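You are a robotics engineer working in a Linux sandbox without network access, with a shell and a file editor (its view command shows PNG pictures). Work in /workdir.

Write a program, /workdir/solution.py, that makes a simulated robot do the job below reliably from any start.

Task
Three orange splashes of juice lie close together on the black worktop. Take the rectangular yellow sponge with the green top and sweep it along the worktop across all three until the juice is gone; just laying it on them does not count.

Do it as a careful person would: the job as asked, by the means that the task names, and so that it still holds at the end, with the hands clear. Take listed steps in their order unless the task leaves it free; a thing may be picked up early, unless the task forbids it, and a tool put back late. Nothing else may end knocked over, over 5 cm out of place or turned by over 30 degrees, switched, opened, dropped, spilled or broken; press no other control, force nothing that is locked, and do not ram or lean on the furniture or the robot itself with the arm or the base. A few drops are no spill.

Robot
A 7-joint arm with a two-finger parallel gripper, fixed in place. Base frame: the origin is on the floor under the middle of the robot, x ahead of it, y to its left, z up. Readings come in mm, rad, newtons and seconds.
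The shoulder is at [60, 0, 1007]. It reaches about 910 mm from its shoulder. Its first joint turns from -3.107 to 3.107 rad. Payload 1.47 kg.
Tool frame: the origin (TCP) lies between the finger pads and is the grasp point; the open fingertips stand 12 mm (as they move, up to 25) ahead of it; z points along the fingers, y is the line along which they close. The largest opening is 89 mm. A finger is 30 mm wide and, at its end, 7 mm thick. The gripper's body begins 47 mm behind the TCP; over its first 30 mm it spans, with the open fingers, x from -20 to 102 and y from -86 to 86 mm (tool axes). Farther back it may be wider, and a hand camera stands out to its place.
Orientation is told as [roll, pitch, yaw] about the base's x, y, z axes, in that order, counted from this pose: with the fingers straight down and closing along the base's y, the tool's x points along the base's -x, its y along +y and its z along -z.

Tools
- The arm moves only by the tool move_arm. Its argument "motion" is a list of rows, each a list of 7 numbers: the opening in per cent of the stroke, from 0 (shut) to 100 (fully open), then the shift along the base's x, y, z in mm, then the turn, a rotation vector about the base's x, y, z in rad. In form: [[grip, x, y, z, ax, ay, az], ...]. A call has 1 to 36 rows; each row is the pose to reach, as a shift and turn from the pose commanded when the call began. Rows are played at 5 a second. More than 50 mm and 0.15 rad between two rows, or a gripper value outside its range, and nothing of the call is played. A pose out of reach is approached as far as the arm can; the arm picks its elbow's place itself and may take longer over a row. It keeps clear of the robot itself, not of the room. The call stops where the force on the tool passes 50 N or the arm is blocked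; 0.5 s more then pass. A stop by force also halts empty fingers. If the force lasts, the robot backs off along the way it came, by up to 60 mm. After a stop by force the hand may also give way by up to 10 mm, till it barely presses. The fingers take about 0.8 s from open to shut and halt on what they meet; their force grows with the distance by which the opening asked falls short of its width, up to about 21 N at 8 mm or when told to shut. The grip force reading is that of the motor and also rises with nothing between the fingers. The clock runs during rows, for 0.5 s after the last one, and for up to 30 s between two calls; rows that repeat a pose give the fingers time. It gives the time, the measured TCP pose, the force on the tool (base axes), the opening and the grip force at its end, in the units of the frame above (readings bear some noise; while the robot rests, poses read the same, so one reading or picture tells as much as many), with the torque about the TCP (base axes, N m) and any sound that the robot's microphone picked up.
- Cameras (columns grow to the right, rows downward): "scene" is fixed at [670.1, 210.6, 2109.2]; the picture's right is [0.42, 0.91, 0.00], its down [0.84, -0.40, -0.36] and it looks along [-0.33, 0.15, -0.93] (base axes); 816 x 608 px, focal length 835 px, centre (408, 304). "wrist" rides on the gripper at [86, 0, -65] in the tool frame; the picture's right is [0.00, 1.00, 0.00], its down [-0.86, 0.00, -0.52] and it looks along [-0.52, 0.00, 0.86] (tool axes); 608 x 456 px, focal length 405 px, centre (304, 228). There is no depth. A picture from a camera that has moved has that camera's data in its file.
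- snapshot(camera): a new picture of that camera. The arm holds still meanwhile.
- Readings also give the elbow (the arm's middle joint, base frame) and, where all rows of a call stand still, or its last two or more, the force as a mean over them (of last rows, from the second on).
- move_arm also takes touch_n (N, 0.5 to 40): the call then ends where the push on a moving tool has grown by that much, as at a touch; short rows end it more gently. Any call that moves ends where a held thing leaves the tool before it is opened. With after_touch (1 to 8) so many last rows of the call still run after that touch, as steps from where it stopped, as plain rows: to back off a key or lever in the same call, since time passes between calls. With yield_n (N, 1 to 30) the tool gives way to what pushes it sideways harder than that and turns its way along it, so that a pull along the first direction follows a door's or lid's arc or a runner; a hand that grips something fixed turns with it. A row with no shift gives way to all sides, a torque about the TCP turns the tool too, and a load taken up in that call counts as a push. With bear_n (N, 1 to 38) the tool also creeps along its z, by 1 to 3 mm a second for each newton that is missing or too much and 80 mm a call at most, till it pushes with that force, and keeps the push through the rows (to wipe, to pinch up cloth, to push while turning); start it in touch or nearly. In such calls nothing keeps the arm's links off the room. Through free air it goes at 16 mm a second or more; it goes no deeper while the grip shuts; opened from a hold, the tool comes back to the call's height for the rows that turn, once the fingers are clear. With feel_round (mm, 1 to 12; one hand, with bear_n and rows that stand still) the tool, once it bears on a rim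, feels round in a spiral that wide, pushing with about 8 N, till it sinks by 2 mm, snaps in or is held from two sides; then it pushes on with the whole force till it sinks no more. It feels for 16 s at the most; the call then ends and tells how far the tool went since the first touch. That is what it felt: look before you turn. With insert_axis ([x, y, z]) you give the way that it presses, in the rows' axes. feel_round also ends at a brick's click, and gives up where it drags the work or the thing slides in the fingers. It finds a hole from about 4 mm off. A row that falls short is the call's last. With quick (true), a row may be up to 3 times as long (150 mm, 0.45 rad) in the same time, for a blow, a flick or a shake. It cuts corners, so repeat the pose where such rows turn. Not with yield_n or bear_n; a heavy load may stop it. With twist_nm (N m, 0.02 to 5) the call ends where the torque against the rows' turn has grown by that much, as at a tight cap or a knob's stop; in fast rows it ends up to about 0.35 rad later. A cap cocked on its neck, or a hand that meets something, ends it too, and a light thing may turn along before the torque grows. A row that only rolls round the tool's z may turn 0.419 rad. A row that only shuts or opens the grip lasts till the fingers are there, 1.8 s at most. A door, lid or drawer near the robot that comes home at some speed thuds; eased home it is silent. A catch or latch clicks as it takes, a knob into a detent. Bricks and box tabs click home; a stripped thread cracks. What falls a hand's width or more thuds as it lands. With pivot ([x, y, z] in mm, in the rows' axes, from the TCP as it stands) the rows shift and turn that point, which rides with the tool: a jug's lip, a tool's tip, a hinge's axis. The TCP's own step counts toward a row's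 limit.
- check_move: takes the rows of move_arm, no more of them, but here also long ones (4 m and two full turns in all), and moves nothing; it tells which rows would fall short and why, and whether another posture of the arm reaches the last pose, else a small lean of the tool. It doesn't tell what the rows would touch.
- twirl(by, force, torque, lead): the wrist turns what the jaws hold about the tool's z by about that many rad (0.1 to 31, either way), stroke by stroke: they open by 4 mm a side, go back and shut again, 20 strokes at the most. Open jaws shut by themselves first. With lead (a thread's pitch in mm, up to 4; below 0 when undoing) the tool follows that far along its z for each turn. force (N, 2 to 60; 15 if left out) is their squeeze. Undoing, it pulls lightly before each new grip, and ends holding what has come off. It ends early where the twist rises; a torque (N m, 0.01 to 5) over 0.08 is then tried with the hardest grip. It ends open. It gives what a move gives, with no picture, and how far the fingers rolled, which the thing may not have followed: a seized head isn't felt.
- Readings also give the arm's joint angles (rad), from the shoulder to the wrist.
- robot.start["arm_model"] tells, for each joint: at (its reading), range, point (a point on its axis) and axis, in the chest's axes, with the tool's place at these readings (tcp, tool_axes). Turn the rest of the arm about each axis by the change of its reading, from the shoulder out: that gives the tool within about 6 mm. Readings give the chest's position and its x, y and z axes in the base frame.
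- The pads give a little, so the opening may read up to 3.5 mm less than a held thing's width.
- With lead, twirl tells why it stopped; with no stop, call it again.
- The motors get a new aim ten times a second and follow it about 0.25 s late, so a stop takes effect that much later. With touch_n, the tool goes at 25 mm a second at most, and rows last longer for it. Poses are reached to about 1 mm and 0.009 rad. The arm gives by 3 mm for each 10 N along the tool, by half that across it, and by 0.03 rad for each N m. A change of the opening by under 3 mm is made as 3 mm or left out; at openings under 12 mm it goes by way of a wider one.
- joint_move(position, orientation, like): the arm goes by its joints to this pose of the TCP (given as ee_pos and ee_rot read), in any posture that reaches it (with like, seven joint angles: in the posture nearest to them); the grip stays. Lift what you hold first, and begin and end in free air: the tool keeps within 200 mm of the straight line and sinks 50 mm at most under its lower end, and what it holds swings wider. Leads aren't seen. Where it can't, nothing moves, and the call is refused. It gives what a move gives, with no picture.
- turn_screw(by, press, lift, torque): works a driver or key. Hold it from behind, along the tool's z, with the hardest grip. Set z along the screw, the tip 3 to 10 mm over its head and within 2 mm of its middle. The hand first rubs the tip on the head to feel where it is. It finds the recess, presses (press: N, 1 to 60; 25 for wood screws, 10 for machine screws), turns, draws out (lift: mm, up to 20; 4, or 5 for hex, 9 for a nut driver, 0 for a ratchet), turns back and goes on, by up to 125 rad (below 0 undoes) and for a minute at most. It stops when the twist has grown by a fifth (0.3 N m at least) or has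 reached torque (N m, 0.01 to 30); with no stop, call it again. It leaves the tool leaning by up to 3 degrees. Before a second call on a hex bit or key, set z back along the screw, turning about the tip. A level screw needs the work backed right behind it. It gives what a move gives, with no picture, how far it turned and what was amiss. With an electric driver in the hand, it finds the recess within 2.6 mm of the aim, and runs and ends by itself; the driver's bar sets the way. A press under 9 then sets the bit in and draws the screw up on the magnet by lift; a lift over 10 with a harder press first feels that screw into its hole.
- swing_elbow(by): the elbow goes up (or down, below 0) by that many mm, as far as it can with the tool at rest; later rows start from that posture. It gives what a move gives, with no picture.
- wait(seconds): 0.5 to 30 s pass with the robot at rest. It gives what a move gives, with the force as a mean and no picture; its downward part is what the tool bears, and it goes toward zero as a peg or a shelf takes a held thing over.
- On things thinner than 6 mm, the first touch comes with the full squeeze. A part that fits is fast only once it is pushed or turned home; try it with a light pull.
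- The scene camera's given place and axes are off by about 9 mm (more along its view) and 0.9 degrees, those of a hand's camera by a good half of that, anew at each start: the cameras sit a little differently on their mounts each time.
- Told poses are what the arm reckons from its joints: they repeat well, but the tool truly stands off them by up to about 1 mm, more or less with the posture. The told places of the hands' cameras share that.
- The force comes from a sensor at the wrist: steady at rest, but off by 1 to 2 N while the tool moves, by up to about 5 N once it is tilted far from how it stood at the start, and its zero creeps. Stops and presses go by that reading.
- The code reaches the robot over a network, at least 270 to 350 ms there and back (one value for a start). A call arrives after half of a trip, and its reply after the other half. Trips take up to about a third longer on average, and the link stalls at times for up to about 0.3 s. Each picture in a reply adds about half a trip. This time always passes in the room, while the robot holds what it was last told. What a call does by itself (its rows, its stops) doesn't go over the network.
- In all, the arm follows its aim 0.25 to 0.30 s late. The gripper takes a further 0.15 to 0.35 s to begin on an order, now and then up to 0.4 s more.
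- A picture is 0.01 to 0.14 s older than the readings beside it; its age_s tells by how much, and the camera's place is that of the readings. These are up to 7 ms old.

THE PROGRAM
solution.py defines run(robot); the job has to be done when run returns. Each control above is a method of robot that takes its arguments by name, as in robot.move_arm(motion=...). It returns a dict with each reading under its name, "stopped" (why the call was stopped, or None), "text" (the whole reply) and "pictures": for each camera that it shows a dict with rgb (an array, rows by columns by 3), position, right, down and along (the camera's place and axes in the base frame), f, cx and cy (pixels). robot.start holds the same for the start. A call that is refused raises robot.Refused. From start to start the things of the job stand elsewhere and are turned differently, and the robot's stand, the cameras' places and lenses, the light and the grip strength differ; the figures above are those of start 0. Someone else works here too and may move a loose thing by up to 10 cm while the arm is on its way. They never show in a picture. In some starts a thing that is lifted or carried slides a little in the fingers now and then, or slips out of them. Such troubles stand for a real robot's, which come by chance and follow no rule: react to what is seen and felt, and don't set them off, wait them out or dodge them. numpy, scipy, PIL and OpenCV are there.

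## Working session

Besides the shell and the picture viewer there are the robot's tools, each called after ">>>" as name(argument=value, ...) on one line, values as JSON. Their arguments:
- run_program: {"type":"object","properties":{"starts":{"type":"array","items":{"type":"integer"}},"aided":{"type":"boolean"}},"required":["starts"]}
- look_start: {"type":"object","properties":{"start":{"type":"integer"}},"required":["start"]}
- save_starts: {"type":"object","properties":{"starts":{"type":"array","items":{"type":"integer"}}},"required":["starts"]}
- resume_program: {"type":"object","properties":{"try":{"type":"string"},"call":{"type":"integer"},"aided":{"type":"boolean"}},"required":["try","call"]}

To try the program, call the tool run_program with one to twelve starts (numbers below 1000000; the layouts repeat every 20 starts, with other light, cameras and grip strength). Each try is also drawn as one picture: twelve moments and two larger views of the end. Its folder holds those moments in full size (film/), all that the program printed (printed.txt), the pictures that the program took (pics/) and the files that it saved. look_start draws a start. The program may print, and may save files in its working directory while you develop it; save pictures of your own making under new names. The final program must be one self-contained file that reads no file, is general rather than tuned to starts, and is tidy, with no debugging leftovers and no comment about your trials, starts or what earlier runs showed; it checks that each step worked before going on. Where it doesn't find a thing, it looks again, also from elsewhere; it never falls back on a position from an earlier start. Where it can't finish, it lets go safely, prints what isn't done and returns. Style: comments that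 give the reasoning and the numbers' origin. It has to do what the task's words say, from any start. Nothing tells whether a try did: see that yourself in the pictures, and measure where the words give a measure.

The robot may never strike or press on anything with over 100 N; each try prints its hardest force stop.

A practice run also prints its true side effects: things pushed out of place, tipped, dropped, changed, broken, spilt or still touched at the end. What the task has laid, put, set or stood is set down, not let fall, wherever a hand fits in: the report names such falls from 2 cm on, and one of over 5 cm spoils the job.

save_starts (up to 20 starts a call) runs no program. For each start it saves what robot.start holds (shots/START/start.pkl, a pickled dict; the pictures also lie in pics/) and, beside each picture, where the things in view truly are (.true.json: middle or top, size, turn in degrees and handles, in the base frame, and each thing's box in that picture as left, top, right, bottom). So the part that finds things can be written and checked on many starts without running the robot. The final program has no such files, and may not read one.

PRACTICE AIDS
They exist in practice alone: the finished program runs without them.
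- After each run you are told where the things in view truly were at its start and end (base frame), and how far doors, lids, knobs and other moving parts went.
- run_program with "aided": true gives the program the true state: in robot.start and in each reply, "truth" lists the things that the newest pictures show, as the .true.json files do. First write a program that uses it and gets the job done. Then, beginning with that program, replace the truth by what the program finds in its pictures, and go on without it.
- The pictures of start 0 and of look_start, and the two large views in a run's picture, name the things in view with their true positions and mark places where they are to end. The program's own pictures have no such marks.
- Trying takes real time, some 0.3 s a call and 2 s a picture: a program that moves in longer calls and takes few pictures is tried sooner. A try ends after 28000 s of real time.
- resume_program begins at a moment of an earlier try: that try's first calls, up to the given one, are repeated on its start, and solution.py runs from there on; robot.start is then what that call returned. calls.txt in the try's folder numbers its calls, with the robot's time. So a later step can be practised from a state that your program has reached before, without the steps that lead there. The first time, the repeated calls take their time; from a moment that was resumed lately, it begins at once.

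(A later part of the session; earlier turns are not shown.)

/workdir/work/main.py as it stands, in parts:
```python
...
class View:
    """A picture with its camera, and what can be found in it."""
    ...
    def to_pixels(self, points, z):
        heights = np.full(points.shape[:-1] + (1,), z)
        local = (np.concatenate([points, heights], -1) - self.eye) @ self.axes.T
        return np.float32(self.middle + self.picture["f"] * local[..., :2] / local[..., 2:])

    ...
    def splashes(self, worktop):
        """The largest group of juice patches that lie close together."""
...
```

>>> run_program(starts=[1000,2041,3082,4123,5164,6205,7246,8287,9328,10369,11410,12451])

```text
start 1000: the program ran to its end; ended at 100 s after 35 calls; force stops 0; side effects: none; picture: runs/011_start1000/film.png
truly, at the start (base frame, mm): sponge middle [551.0, 459.0, 916.0]; sink plug middle [661.0, 400.0, 913.0], turned -45.0 degrees; top drawer unit drawer middle [655.0, 316.0, 782.0], slid to 0.0 (shut 0.0, open 475.0); drinking glass middle [728.0, 474.0, 946.0], turned -45.0 degrees; used mug middle [647.0, 555.0, 947.0], turned -65.0 degrees
truly, at the end (base frame, mm): sponge middle [551.0, 460.0, 916.0]; sink plug middle [661.0, 400.0, 913.0], turned -45.0 degrees; used mug middle [647.0, 555.0, 947.0], turned -65.0 degrees; dirty plate middle [487.0, 650.0, 910.0], turned -45.0 degrees
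truly, parts that move: top drawer unit drawer slides from 0 (shut) to 475 (open) mm: 0 at the start, 0 to 0 on the way, 0 at the end
The juice is gone and the sponge is back in its place.

start 2041: the program ran to its end; ended at 97 s after 35 calls; force stops 0; side effects: none; picture: runs/011_start2041/film.png
truly, at the start (base frame, mm): sponge middle [484.0, 532.0, 916.0]; sink plug middle [590.0, 470.0, 913.0], turned -45.0 degrees; used mug middle [576.0, 626.0, 947.0], turned -65.0 degrees
truly, at the end (base frame, mm): sponge middle [485.0, 532.0, 916.0]; sink plug middle [590.0, 470.0, 913.0], turned -45.0 degrees; used mug middle [576.0, 626.0, 947.0], turned -65.0 degrees; top drawer unit drawer middle [584.0, 386.0, 782.0], slid to 0.0 (shut 0.0, open 475.0); drinking glass middle [658.0, 544.0, 946.0], turned -45.0 degrees; dirty plate middle [416.0, 721.0, 910.0], turned -45.0 degrees
truly, parts that move: top drawer unit drawer slides from 0 (shut) to 475 (open) mm: 0 at the start, 0 to 0 on the way, 0 at the end
The juice is gone and the sponge is back in its place.

start 3082: the program ran to its end; ended at 94 s after 34 calls; force stops 0; side effects: none; picture: runs/011_start3082/film.png
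truly, at the start (base frame, mm): sponge middle [452.0, 500.0, 916.0]; dirty plate middle [381.0, 685.0, 910.0], turned -45.0 degrees
truly, at the end (base frame, mm): sponge middle [452.0, 501.0, 916.0]; sink plug middle [555.0, 435.0, 913.0], turned -45.0 degrees; used mug middle [541.0, 591.0, 947.0], turned -65.0 degrees; top drawer unit drawer middle [549.0, 351.0, 782.0], slid to 0.0 (shut 0.0, open 475.0); drinking glass middle [622.0, 509.0, 946.0], turned -45.0 degrees; dirty plate middle [381.0, 685.0, 910.0], turned -45.0 degrees
truly, parts that move: top drawer unit drawer slides from 0 (shut) to 475 (open) mm: 0 at the start, 0 to 0 on the way, 0 at the end; second drawer unit drawer slides from 0 (shut) to 475 (open) mm: 0 at the start, 0 to 0 on the way, 0 at the end
The juice is gone and the sponge is back in its place.

start 4123: the program ran to its end; ended at 104 s after 36 calls; force stops 0; side effects: none; picture: runs/011_start4123/film.png
truly, at the start (base frame, mm): sponge middle [503.0, 458.0, 916.0]
truly, at the end (base frame, mm): sponge middle [504.0, 459.0, 916.0]; sink plug middle [590.0, 400.0, 913.0], turned -45.0 degrees; used mug middle [576.0, 555.0, 947.0], turned -65.0 degrees; top drawer unit drawer middle [584.0, 316.0, 782.0], slid to 0.0 (shut 0.0, open 475.0); drinking glass middle [657.0, 474.0, 946.0], turned -45.0 degrees; dirty plate middle [416.0, 650.0, 910.0], turned -45.0 degrees
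truly, parts that move: dishwasher start button slides from 0 (shut) to 2 (open) mm: -0 at the start, -0 to -0 on the way, -0 at the end; top drawer unit drawer slides from 0 (shut) to 475 (open) mm: 0 at the start, 0 to 0 on the way, 0 at the end
The juice is gone and the sponge is back in its place.

start 5164: the program ran to its end; ended at 102 s after 36 calls; force stops 0; side effects: none; picture: runs/011_start5164/film.png
truly, at the start (base frame, mm): sponge middle [454.0, 385.0, 916.0]; sink plug middle [555.0, 364.0, 913.0], turned -45.0 degrees; used mug middle [541.0, 520.0, 947.0], turned -65.0 degrees; drinking glass middle [622.0, 439.0, 946.0], turned -45.0 degrees; dirty plate middle [381.0, 615.0, 910.0], turned -45.0 degrees
truly, at the end (base frame, mm): sponge middle [456.0, 387.0, 916.0]; sink plug middle [555.0, 364.0, 913.0], turned -45.0 degrees; used mug middle [541.0, 520.0, 947.0], turned -65.0 degrees; drinking glass middle [622.0, 439.0, 946.0], turned -45.0 degrees
The juice is gone and the sponge is back in its place.

start 6205: the program ran to its end; ended at 97 s after 35 calls; force stops 0; side effects: none; picture: runs/011_start6205/film.png
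truly, at the start (base frame, mm): sponge middle [457.0, 484.0, 916.0]; sink plug middle [555.0, 435.0, 913.0], turned -45.0 degrees; used mug middle [541.0, 591.0, 947.0], turned -65.0 degrees; dirty plate middle [381.0, 685.0, 910.0], turned -45.0 degrees; drinking glass middle [622.0, 509.0, 946.0], turned -45.0 degrees
truly, at the end (base frame, mm): sponge middle [457.0, 485.0, 916.0]; sink plug middle [555.0, 435.0, 913.0], turned -45.0 degrees; used mug middle [541.0, 591.0, 947.0], turned -65.0 degrees; drinking glass middle [622.0, 509.0, 946.0], turned -45.0 degrees; dirty plate middle [381.0, 685.0, 910.0], turned -45.0 degrees
truly, parts that move: top drawer unit drawer slides from 0 (shut) to 475 (open) mm: 0 at the start, 0 to 0 on the way, 0 at the end
The juice is gone and the sponge is back in its place.

start 7246: the program ran to its end; ended at 90 s after 34 calls; force stops 0; side effects: none; picture: runs/011_start7246/film.png
truly, at the start (base frame, mm): sponge middle [503.0, 405.0, 916.0]
truly, at the end (base frame, mm): sponge middle [503.0, 406.0, 916.0]; sink plug middle [626.0, 364.0, 913.0], turned -45.0 degrees; dirty plate middle [452.0, 615.0, 910.0], turned -45.0 degrees
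truly, parts that move: top drawer unit drawer slides from 0 (shut) to 475 (open) mm: 0 at the start, 0 to 0 on the way, 0 at the end
The juice is gone and the sponge is back in its place.

start 8287: the program ran to its end; ended at 90 s after 34 calls; force stops 0; side effects: none; picture: runs/011_start8287/film.png
truly, at the start (base frame, mm): sponge middle [528.0, 422.0, 916.0]
truly, at the end (base frame, mm): sponge middle [528.0, 422.0, 916.0]; sink plug middle [626.0, 364.0, 913.0], turned -45.0 degrees; used mug middle [611.0, 520.0, 947.0], turned -65.0 degrees; drinking glass middle [693.0, 439.0, 946.0], turned -45.0 degrees; dirty plate middle [452.0, 615.0, 910.0], turned -45.0 degrees
truly, parts that move: top drawer unit drawer slides from 0 (shut) to 475 (open) mm: 0 at the start, 0 to 0 on the way, 0 at the end
The juice is gone and the sponge is back in its place.

start 9328: the program ran to its end; ended at 94 s after 34 calls; force stops 0; side effects: none; picture: runs/011_start9328/film.png
truly, at the start (base frame, mm): sponge middle [435.0, 424.0, 916.0]; sink plug middle [555.0, 364.0, 913.0], turned -45.0 degrees; used mug middle [541.0, 520.0, 947.0], turned -65.0 degrees; dirty plate middle [381.0, 615.0, 910.0], turned -45.0 degrees; drinking glass middle [622.0, 439.0, 946.0], turned -45.0 degrees
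truly, at the end (base frame, mm): sponge middle [434.0, 423.0, 916.0]; sink plug middle [555.0, 364.0, 913.0], turned -45.0 degrees; used mug middle [541.0, 520.0, 947.0], turned -65.0 degrees; dirty plate middle [381.0, 615.0, 910.0], turned -45.0 degrees
The juice is gone and the sponge is back in its place.

start 10369: the program ran to its end; ended at 103 s after 36 calls; force stops 0; side effects: none; picture: runs/011_start10369/film.png
truly, at the start (base frame, mm): sponge middle [430.0, 436.0, 916.0]
truly, at the end (base frame, mm): sponge middle [431.0, 436.0, 916.0]; sink plug middle [555.0, 364.0, 913.0], turned -45.0 degrees; used mug middle [541.0, 520.0, 947.0], turned -65.0 degrees; drinking glass middle [622.0, 439.0, 946.0], turned -45.0 degrees; dirty plate middle [381.0, 615.0, 910.0], turned -45.0 degrees
truly, parts that move: top drawer unit drawer slides from 0 (shut) to 475 (open) mm: 0 at the start, 0 to 0 on the way, 0 at the end
The juice is gone and the sponge is back in its place.

start 11410: the program ran to its end; ended at 90 s after 34 calls; force stops 0; side effects: none; picture: runs/011_start11410/film.png
truly, at the start (base frame, mm): sponge middle [439.0, 410.0, 916.0]; dirty plate middle [381.0, 615.0, 910.0], turned -45.0 degrees; used mug middle [541.0, 520.0, 947.0], turned -65.0 degrees
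truly, at the end (base frame, mm): sponge middle [439.0, 410.0, 916.0]; sink plug middle [555.0, 364.0, 913.0], turned -45.0 degrees; used mug middle [541.0, 520.0, 947.0], turned -65.0 degrees; top drawer unit drawer middle [549.0, 280.0, 782.0], slid to 0.0 (shut 0.0, open 475.0); drinking glass middle [622.0, 439.0, 946.0], turned -45.0 degrees; dirty plate middle [381.0, 615.0, 910.0], turned -45.0 degrees
truly, parts that move: top drawer unit drawer slides from 0 (shut) to 475 (open) mm: 0 at the start, 0 to 0 on the way, 0 at the end; second drawer unit drawer slides from 0 (shut) to 475 (open) mm: 0 at the start, 0 to 0 on the way, 0 at the end
The juice is gone and the sponge is back in its place.

start 12451: the program ran to its end; ended at 96 s after 35 calls; force stops 0; side effects: none; picture: runs/011_start12451/film.png
truly, at the start (base frame, mm): sponge middle [499.0, 449.0, 916.0]
truly, at the end (base frame, mm): sponge middle [499.0, 449.0, 916.0]; sink plug middle [590.0, 400.0, 913.0], turned -45.0 degrees; used mug middle [576.0, 555.0, 947.0], turned -65.0 degrees; drinking glass middle [657.0, 474.0, 946.0], turned -45.0 degrees; dirty plate middle [416.0, 650.0, 910.0], turned -45.0 degrees
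truly, parts that move: dishwasher start button slides from 0 (shut) to 2 (open) mm: -0 at the start, -0 to -0 on the way, -0 at the end; top drawer unit drawer slides from 0 (shut) to 475 (open) mm: 0 at the start, 0 to 0 on the way, 0 at the end; dishwasher program dial turns from 0 (shut) to 240 (open) degrees: 0 at the start, 0 to 0 on the way, 0 at the end
The juice is gone and the sponge is back in its place.
```

```bash
cd /workdir && cat > work/fin2.py <<'EOF'
"""before/after top views from a run folder's own pictures (told camera data)"""
import sys,glob,json,numpy as np,cv2
sys.path.insert(0,'/workdir/work'); import main
def load(f):
    j=json.load(open(f[:-4]+'.json')); j=j.get('camera',j) if isinstance(j.get('camera'),dict) else j
    j['rgb']=cv2.imread(f)[:,:,::-1].copy(); return j
def top(p,c,half=80):
    v=main.View(p); g=np.arange(-half,half)
    u=v.to_pixels(np.stack(np.meshgrid(c[0]+g,c[1]+g,indexing='ij'),-1),900.)
    return cv2.remap(p['rgb'],u[...,0],u[...,1],cv2.INTER_LINEAR)
tiles=[]
for d in sorted(sum((glob.glob(f'runs/{a}*') for a in sys.argv[1:]),[]),key=lambda d:(d[5:8],int(d.split('start')[1]))):
    W=sorted(glob.glob(d+'/pics/*wrist.png')); A,B=load(W[4]),load(W[-1])
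    sp=main.View(A).splashes(900.); c=np.mean([s.centre for s in sp],0)
    a,b=top(A,c),top(B,c); b=np.clip(b*(110/np.median(b)),0,255).astype(np.uint8)
    t=np.vstack([a,b])[:,:,::-1].copy(); cv2.putText(t,d.split('start')[1],(2,14),0,.5,(0,255,255),1); tiles.append(t)
while len(tiles)%6: tiles.append(tiles[0]*0)
im=np.vstack([np.hstack(tiles[k:k+6]) for k in range(0,len(tiles),6)])
cv2.imwrite('work/m.png',cv2.resize(im,None,fx=1.5,fy=1.5,interpolation=cv2.INTER_CUBIC))
EOF
cat runs/011_start1000/pics/000_wrist.json | head -c 600; python work/fin2.py 011_
```

```text
{"position": [397.1, 224.3, 1189.6], "right": [-0.0015, 1.0, -0.0009], "down": [0.8552, 0.0017, 0.5182], "along": [0.5182, 0.0, -0.8553], "f": 404.9, "cx": 304.0, "cy": 228.0, "age_s": 0.047}
```

View /workdir/work/m.png

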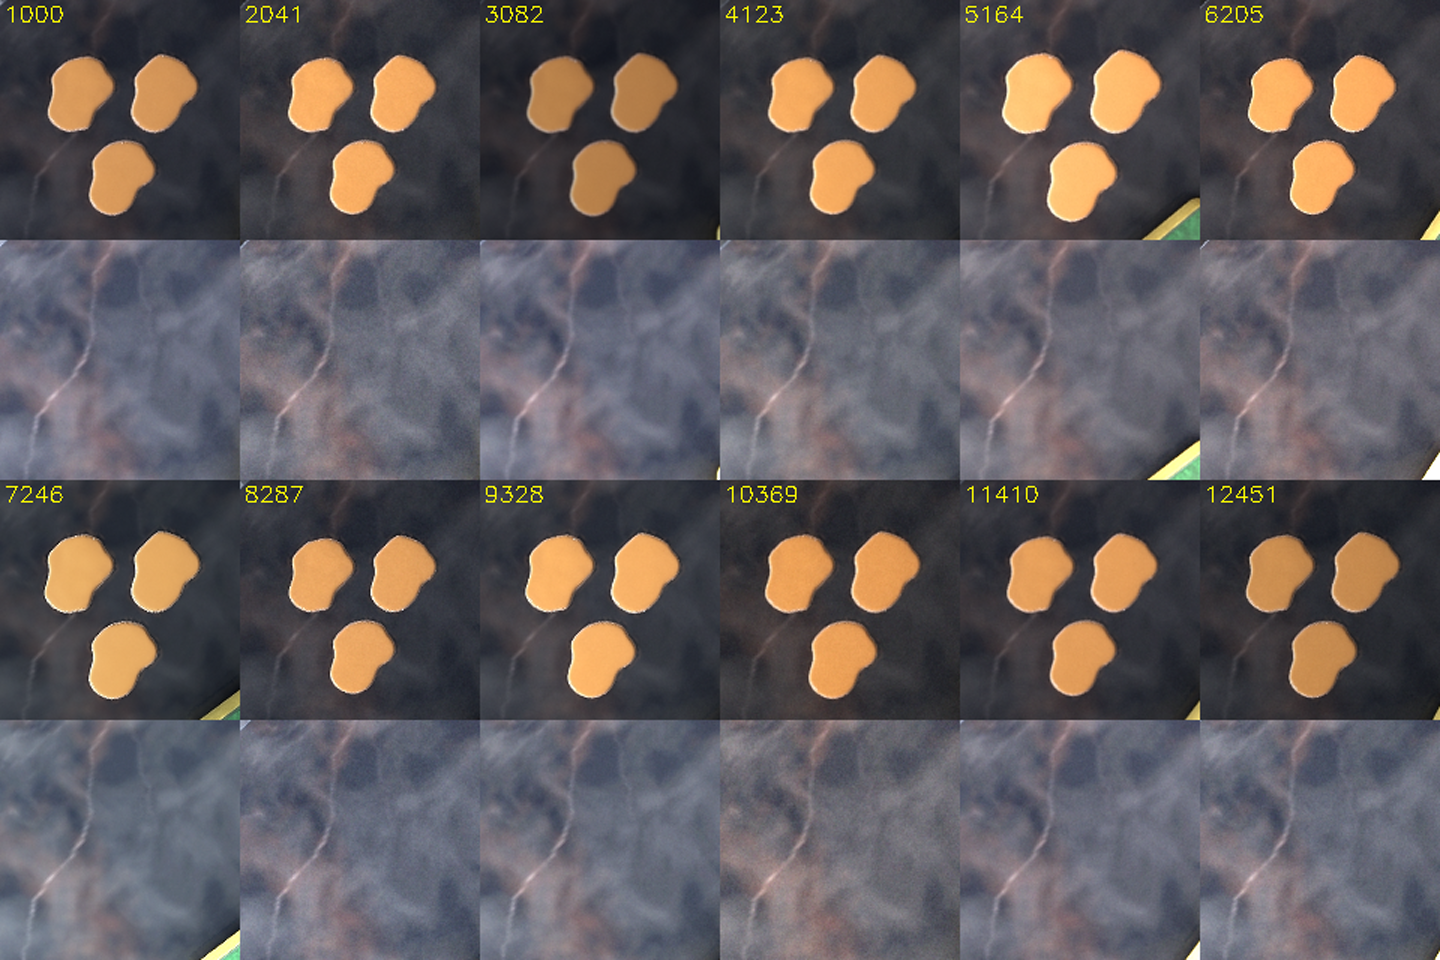

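>>> run_program(starts=[13492,24533,35574,46615,57656,68697,79738,80779,191235,302341,513460,724587])

```text
start 13492: the program ran to its end; ended at 96 s after 35 calls; force stops 0; side effects: none; picture: runs/012_start13492/film.png
truly, at the start (base frame, mm): sponge middle [486.0, 466.0, 916.0]
truly, at the end (base frame, mm): sponge middle [486.0, 467.0, 916.0]; sink plug middle [590.0, 400.0, 913.0], turned -45.0 degrees; used mug middle [576.0, 555.0, 947.0], turned -65.0 degrees; drinking glass middle [657.0, 474.0, 946.0], turned -45.0 degrees; dirty plate middle [416.0, 650.0, 910.0], turned -45.0 degrees
truly, parts that move: top drawer unit drawer slides from 0 (shut) to 475 (open) mm: 0 at the start, 0 to 0 on the way, 0 at the end
The juice is gone and the sponge is back in its place.

start 24533: the program ran to its end; ended at 101 s after 35 calls; force stops 0; side effects: none; picture: runs/012_start24533/film.png
truly, at the start (base frame, mm): sponge middle [532.0, 477.0, 916.0]
truly, at the end (base frame, mm): sponge middle [533.0, 477.0, 916.0]; sink plug middle [626.0, 435.0, 913.0], turned -45.0 degrees; drinking glass middle [693.0, 509.0, 946.0], turned -45.0 degrees; dirty plate middle [452.0, 685.0, 910.0], turned -45.0 degrees
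truly, parts that move: dishwasher start button slides from 0 (shut) to 2 (open) mm: -0 at the start, -0 to -0 on the way, -0 at the end; top drawer unit drawer slides from 0 (shut) to 475 (open) mm: 0 at the start, 0 to 0 on the way, 0 at the end
The juice is gone and the sponge is back in its place.

start 35574: the program ran to its end; ended at 108 s after 36 calls; force stops 0; side effects: none; picture: runs/012_start35574/film.png
truly, at the start (base frame, mm): sponge middle [467.0, 378.0, 916.0]
truly, at the end (base frame, mm): sponge middle [467.0, 376.0, 916.0]; sink plug middle [590.0, 329.0, 913.0], turned -45.0 degrees; used mug middle [576.0, 484.0, 947.0], turned -65.0 degrees; drinking glass middle [658.0, 403.0, 946.0], turned -45.0 degrees; dirty plate middle [416.0, 579.0, 910.0], turned -45.0 degrees
truly, parts that move: top drawer unit drawer slides from 0 (shut) to 475 (open) mm: 0 at the start, 0 to 0 on the way, 0 at the end
The juice is gone and the sponge is back in its place.

start 46615: the program ran to its end; ended at 98 s after 35 calls; force stops 0; side effects: none; picture: runs/012_start46615/film.png
truly, at the start (base frame, mm): sponge middle [653.0, 317.0, 916.0]; sink plug middle [590.0, 400.0, 913.0], turned -45.0 degrees; used mug middle [576.0, 555.0, 947.0], turned -65.0 degrees; dirty plate middle [416.0, 650.0, 910.0], turned -45.0 degrees; drinking glass middle [658.0, 474.0, 946.0], turned -45.0 degrees
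truly, at the end (base frame, mm): sponge middle [654.0, 317.0, 916.0]; sink plug middle [590.0, 400.0, 913.0], turned -45.0 degrees; used mug middle [576.0, 555.0, 947.0], turned -65.0 degrees; top drawer unit drawer middle [584.0, 315.0, 782.0], slid to 0.0 (shut 0.0, open 475.0); drinking glass middle [658.0, 474.0, 946.0], turned -45.0 degrees; dirty plate middle [416.0, 650.0, 910.0], turned -45.0 degrees
truly, parts that move: top drawer unit drawer slides from 0 (shut) to 475 (open) mm: 0 at the start, 0 to 0 on the way, 0 at the end
The juice is gone and the sponge is back in its place.

start 57656: the program ran to its end; ended at 99 s after 37 calls; force stops 0; side effects: none; picture: runs/012_start57656/film.png
truly, at the start (base frame, mm): sponge middle [491.0, 518.0, 916.0]; sink plug middle [590.0, 470.0, 913.0], turned -45.0 degrees
truly, at the end (base frame, mm): sponge middle [491.0, 519.0, 916.0]; sink plug middle [590.0, 470.0, 913.0], turned -45.0 degrees; used mug middle [576.0, 626.0, 947.0], turned -65.0 degrees; drinking glass middle [658.0, 544.0, 946.0], turned -45.0 degrees; dirty plate middle [416.0, 721.0, 910.0], turned -45.0 degrees
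truly, parts that move: top drawer unit drawer slides from 0 (shut) to 475 (open) mm: 0 at the start, 0 to 0 on the way, 0 at the end
The juice is gone and the sponge is back in its place.

start 68697: the program ran to its end; ended at 100 s after 35 calls; force stops 0; side effects: none; picture: runs/012_start68697/film.png
truly, at the start (base frame, mm): sponge middle [470.0, 461.0, 916.0]; dishwasher start button middle [247.0, 357.0, 771.0], slid to -0.0 (shut 0.0, open 2.0); dishwasher program dial middle [42.0, 548.0, 777.0], turned to 0.0 degrees (shut 0.0, open 240.0)
truly, at the end (base frame, mm): sponge middle [470.0, 461.0, 916.0]; sink plug middle [590.0, 400.0, 913.0], turned -45.0 degrees; used mug middle [576.0, 555.0, 947.0], turned -65.0 degrees; drinking glass middle [658.0, 474.0, 946.0], turned -45.0 degrees; dirty plate middle [416.0, 650.0, 910.0], turned -45.0 degrees
truly, parts that move: dishwasher start button slides from 0 (shut) to 2 (open) mm: -0 at the start, -0 to -0 on the way, -0 at the end; dishwasher program dial turns from 0 (shut) to 240 (open) degrees: 0 at the start, 0 to 0 on the way, 0 at the end; top drawer unit drawer slides from 0 (shut) to 475 (open) mm: 0 at the start, 0 to 0 on the way, 0 at the end
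The juice is gone and the sponge is back in its place.

start 79738: the program ran to its end; ended at 93 s after 34 calls; force stops 0; side effects: none; picture: runs/012_start79738/film.png
truly, at the start (base frame, mm): sponge middle [445.0, 417.0, 916.0]; sink plug middle [555.0, 364.0, 913.0], turned -45.0 degrees; drinking glass middle [622.0, 439.0, 946.0], turned -45.0 degrees; used mug middle [541.0, 520.0, 947.0], turned -65.0 degrees; dirty plate middle [381.0, 615.0, 910.0], turned -45.0 degrees
truly, at the end (base frame, mm): sponge middle [445.0, 418.0, 916.0]; sink plug middle [555.0, 364.0, 913.0], turned -45.0 degrees; used mug middle [541.0, 520.0, 947.0], turned -65.0 degrees; dirty plate middle [381.0, 615.0, 910.0], turned -45.0 degrees
The juice is gone and the sponge is back in its place.

start 80779: the program ran to its end; ended at 99 s after 35 calls; force stops 0; side effects: none; picture: runs/012_start80779/film.png
truly, at the start (base frame, mm): sponge middle [522.0, 433.0, 916.0]
truly, at the end (base frame, mm): sponge middle [520.0, 434.0, 916.0]; sink plug middle [626.0, 364.0, 913.0], turned -45.0 degrees; used mug middle [611.0, 520.0, 947.0], turned -65.0 degrees; dirty plate middle [452.0, 615.0, 910.0], turned -45.0 degrees
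truly, parts that move: top drawer unit drawer slides from 0 (shut) to 475 (open) mm: 0 at the start, 0 to 0 on the way, 0 at the end; second drawer unit drawer slides from 0 (shut) to 475 (open) mm: 0 at the start, 0 to 0 on the way, 0 at the end
The juice is gone and the sponge is back in its place.

start 191235: the program ran to its end; ended at 100 s after 35 calls; force stops 0; side effects: none; picture: runs/012_start191235/film.png
truly, at the start (base frame, mm): sponge middle [653.0, 317.0, 916.0]
truly, at the end (base frame, mm): sponge middle [653.0, 318.0, 916.0]; sink plug middle [590.0, 400.0, 913.0], turned -45.0 degrees; used mug middle [576.0, 555.0, 947.0], turned -65.0 degrees; drinking glass middle [658.0, 474.0, 946.0], turned -45.0 degrees; dirty plate middle [416.0, 650.0, 910.0], turned -45.0 degrees
truly, parts that move: top drawer unit drawer slides from 0 (shut) to 475 (open) mm: 0 at the start, 0 to 0 on the way, 0 at the end
The juice is gone and the sponge is back in its place.

start 302341: the program ran to its end; ended at 97 s after 35 calls; force stops 0; side effects: none; picture: runs/012_start302341/film.png
truly, at the start (base frame, mm): sponge middle [484.0, 533.0, 916.0]; sink plug middle [590.0, 470.0, 913.0], turned -45.0 degrees; drinking glass middle [657.0, 545.0, 946.0], turned -45.0 degrees; top drawer unit drawer middle [584.0, 386.0, 782.0], slid to 0.0 (shut 0.0, open 475.0); used mug middle [576.0, 626.0, 947.0], turned -65.0 degrees
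truly, at the end (base frame, mm): sponge middle [485.0, 533.0, 916.0]; sink plug middle [590.0, 470.0, 913.0], turned -45.0 degrees; used mug middle [576.0, 626.0, 947.0], turned -65.0 degrees; top drawer unit drawer middle [584.0, 386.0, 782.0], slid to 0.0 (shut 0.0, open 475.0); drinking glass middle [657.0, 545.0, 946.0], turned -45.0 degrees; dirty plate middle [416.0, 721.0, 910.0], turned -45.0 degrees
truly, parts that move: top drawer unit drawer slides from 0 (shut) to 475 (open) mm: 0 at the start, 0 to 0 on the way, 0 at the end; dishwasher program dial turns from 0 (shut) to 240 (open) degrees: 0 at the start, 0 to 0 on the way, 0 at the end; second drawer unit drawer slides from 0 (shut) to 475 (open) mm: 0 at the start, 0 to 0 on the way, 0 at the end
The juice is gone and the sponge is back in its place.

start 513460: the program ran to its end; ended at 98 s after 35 calls; force stops 0; side effects: none; picture: runs/012_start513460/film.png
truly, at the start (base frame, mm): sponge middle [551.0, 459.0, 916.0]
truly, at the end (base frame, mm): sponge middle [552.0, 460.0, 916.0]; sink plug middle [661.0, 400.0, 913.0], turned -45.0 degrees; used mug middle [647.0, 555.0, 947.0], turned -65.0 degrees; dirty plate middle [487.0, 650.0, 910.0], turned -45.0 degrees
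truly, parts that move: dishwasher start button slides from 0 (shut) to 2 (open) mm: -0 at the start, -0 to -0 on the way, -0 at the end; top drawer unit drawer slides from 0 (shut) to 475 (open) mm: 0 at the start, 0 to 0 on the way, 0 at the end
The juice is gone and the sponge is back in its place.

start 724587: the program ran to its end; ended at 92 s after 34 calls; force stops 0; side effects: none; picture: runs/012_start724587/film.png
truly, at the start (base frame, mm): sponge middle [528.0, 422.0, 916.0]; sink plug middle [626.0, 364.0, 913.0], turned -45.0 degrees
truly, at the end (base frame, mm): sponge middle [527.0, 422.0, 916.0]; sink plug middle [626.0, 364.0, 913.0], turned -45.0 degrees; used mug middle [611.0, 520.0, 947.0], turned -65.0 degrees; top drawer unit drawer middle [619.0, 280.0, 782.0], slid to 0.0 (shut 0.0, open 475.0); drinking glass middle [693.0, 439.0, 946.0], turned -45.0 degrees; dirty plate middle [452.0, 615.0, 910.0], turned -45.0 degrees
truly, parts that move: top drawer unit drawer slides from 0 (shut) to 475 (open) mm: 0 at the start, 0 to 0 on the way, 0 at the end
The juice is gone and the sponge is back in its place.
```

```bash
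cd /workdir && python work/fin2.py 012_ && cmp solution.py work/final_a.py && grep -n -i "trial\|earlier\|DEV\|start [0-9]\|pickle\|truth" solution.py
```

```text
(no output)
```

View /workdir/work/m.png

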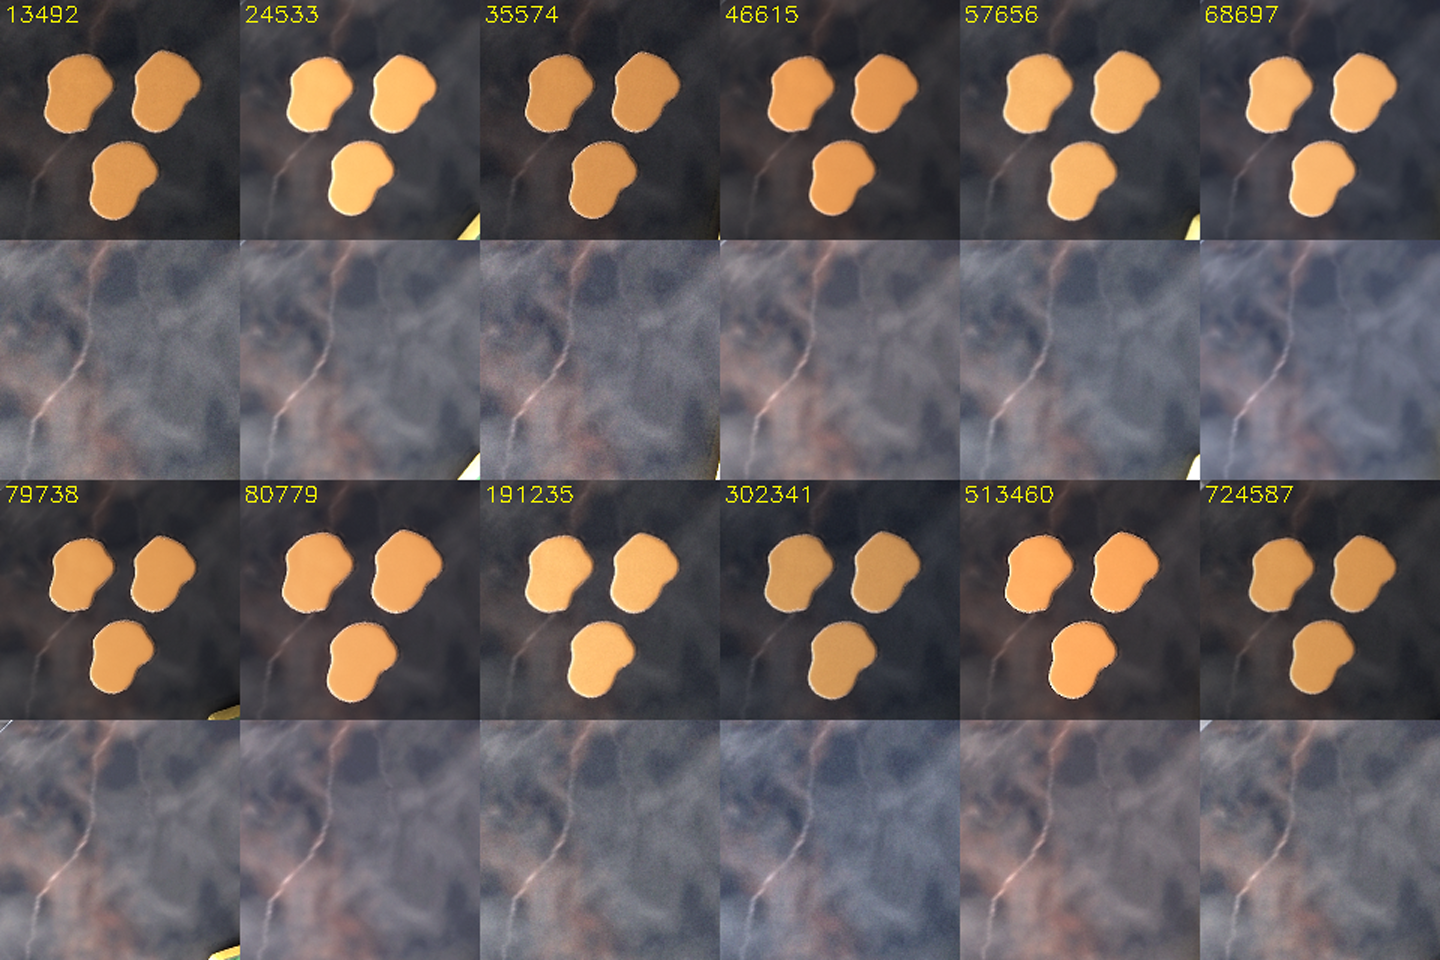

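View /workdir/runs/012_start724587/film.png

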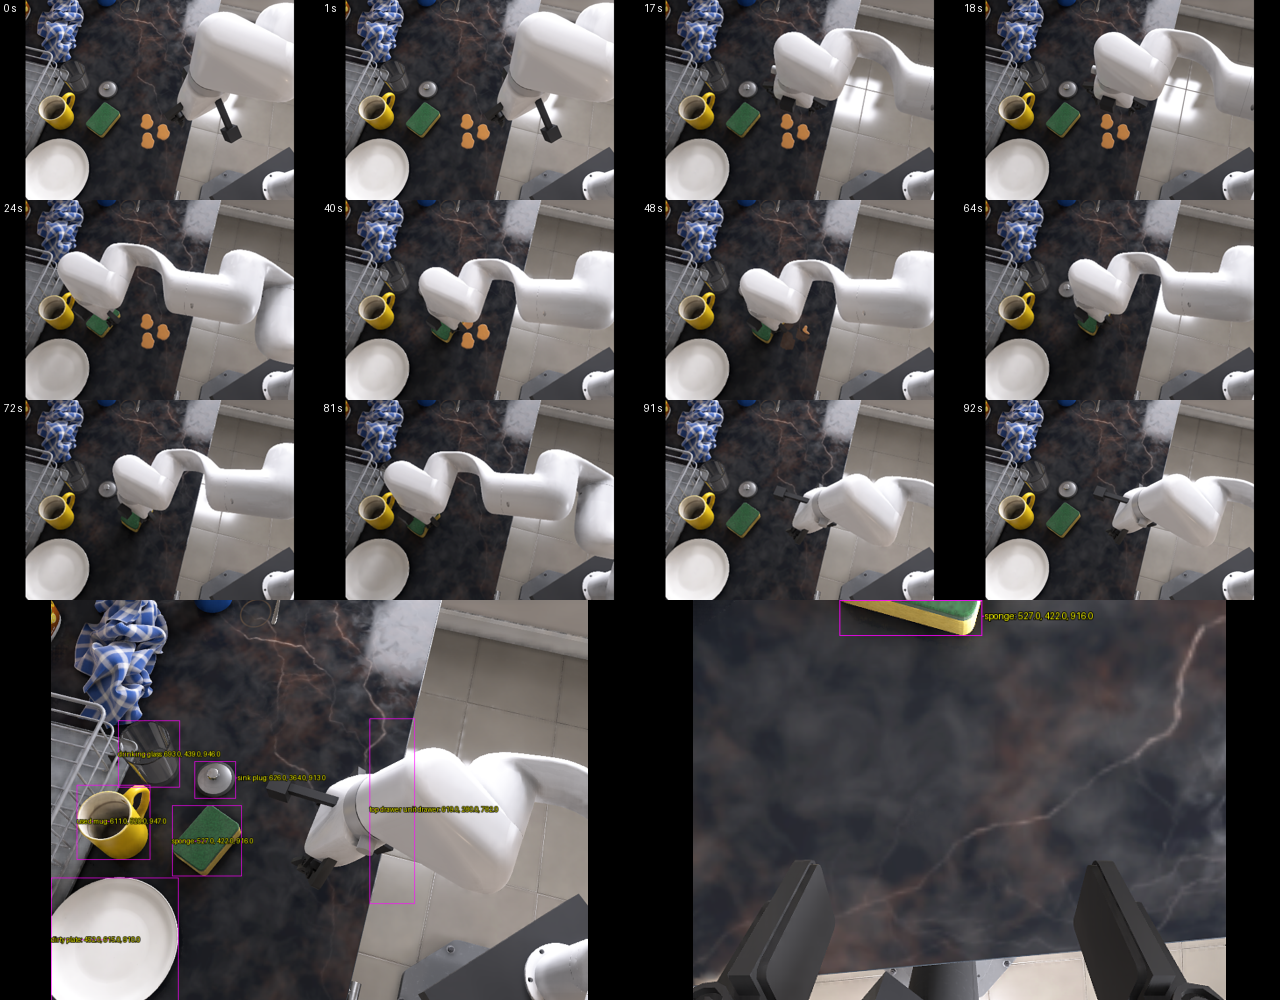

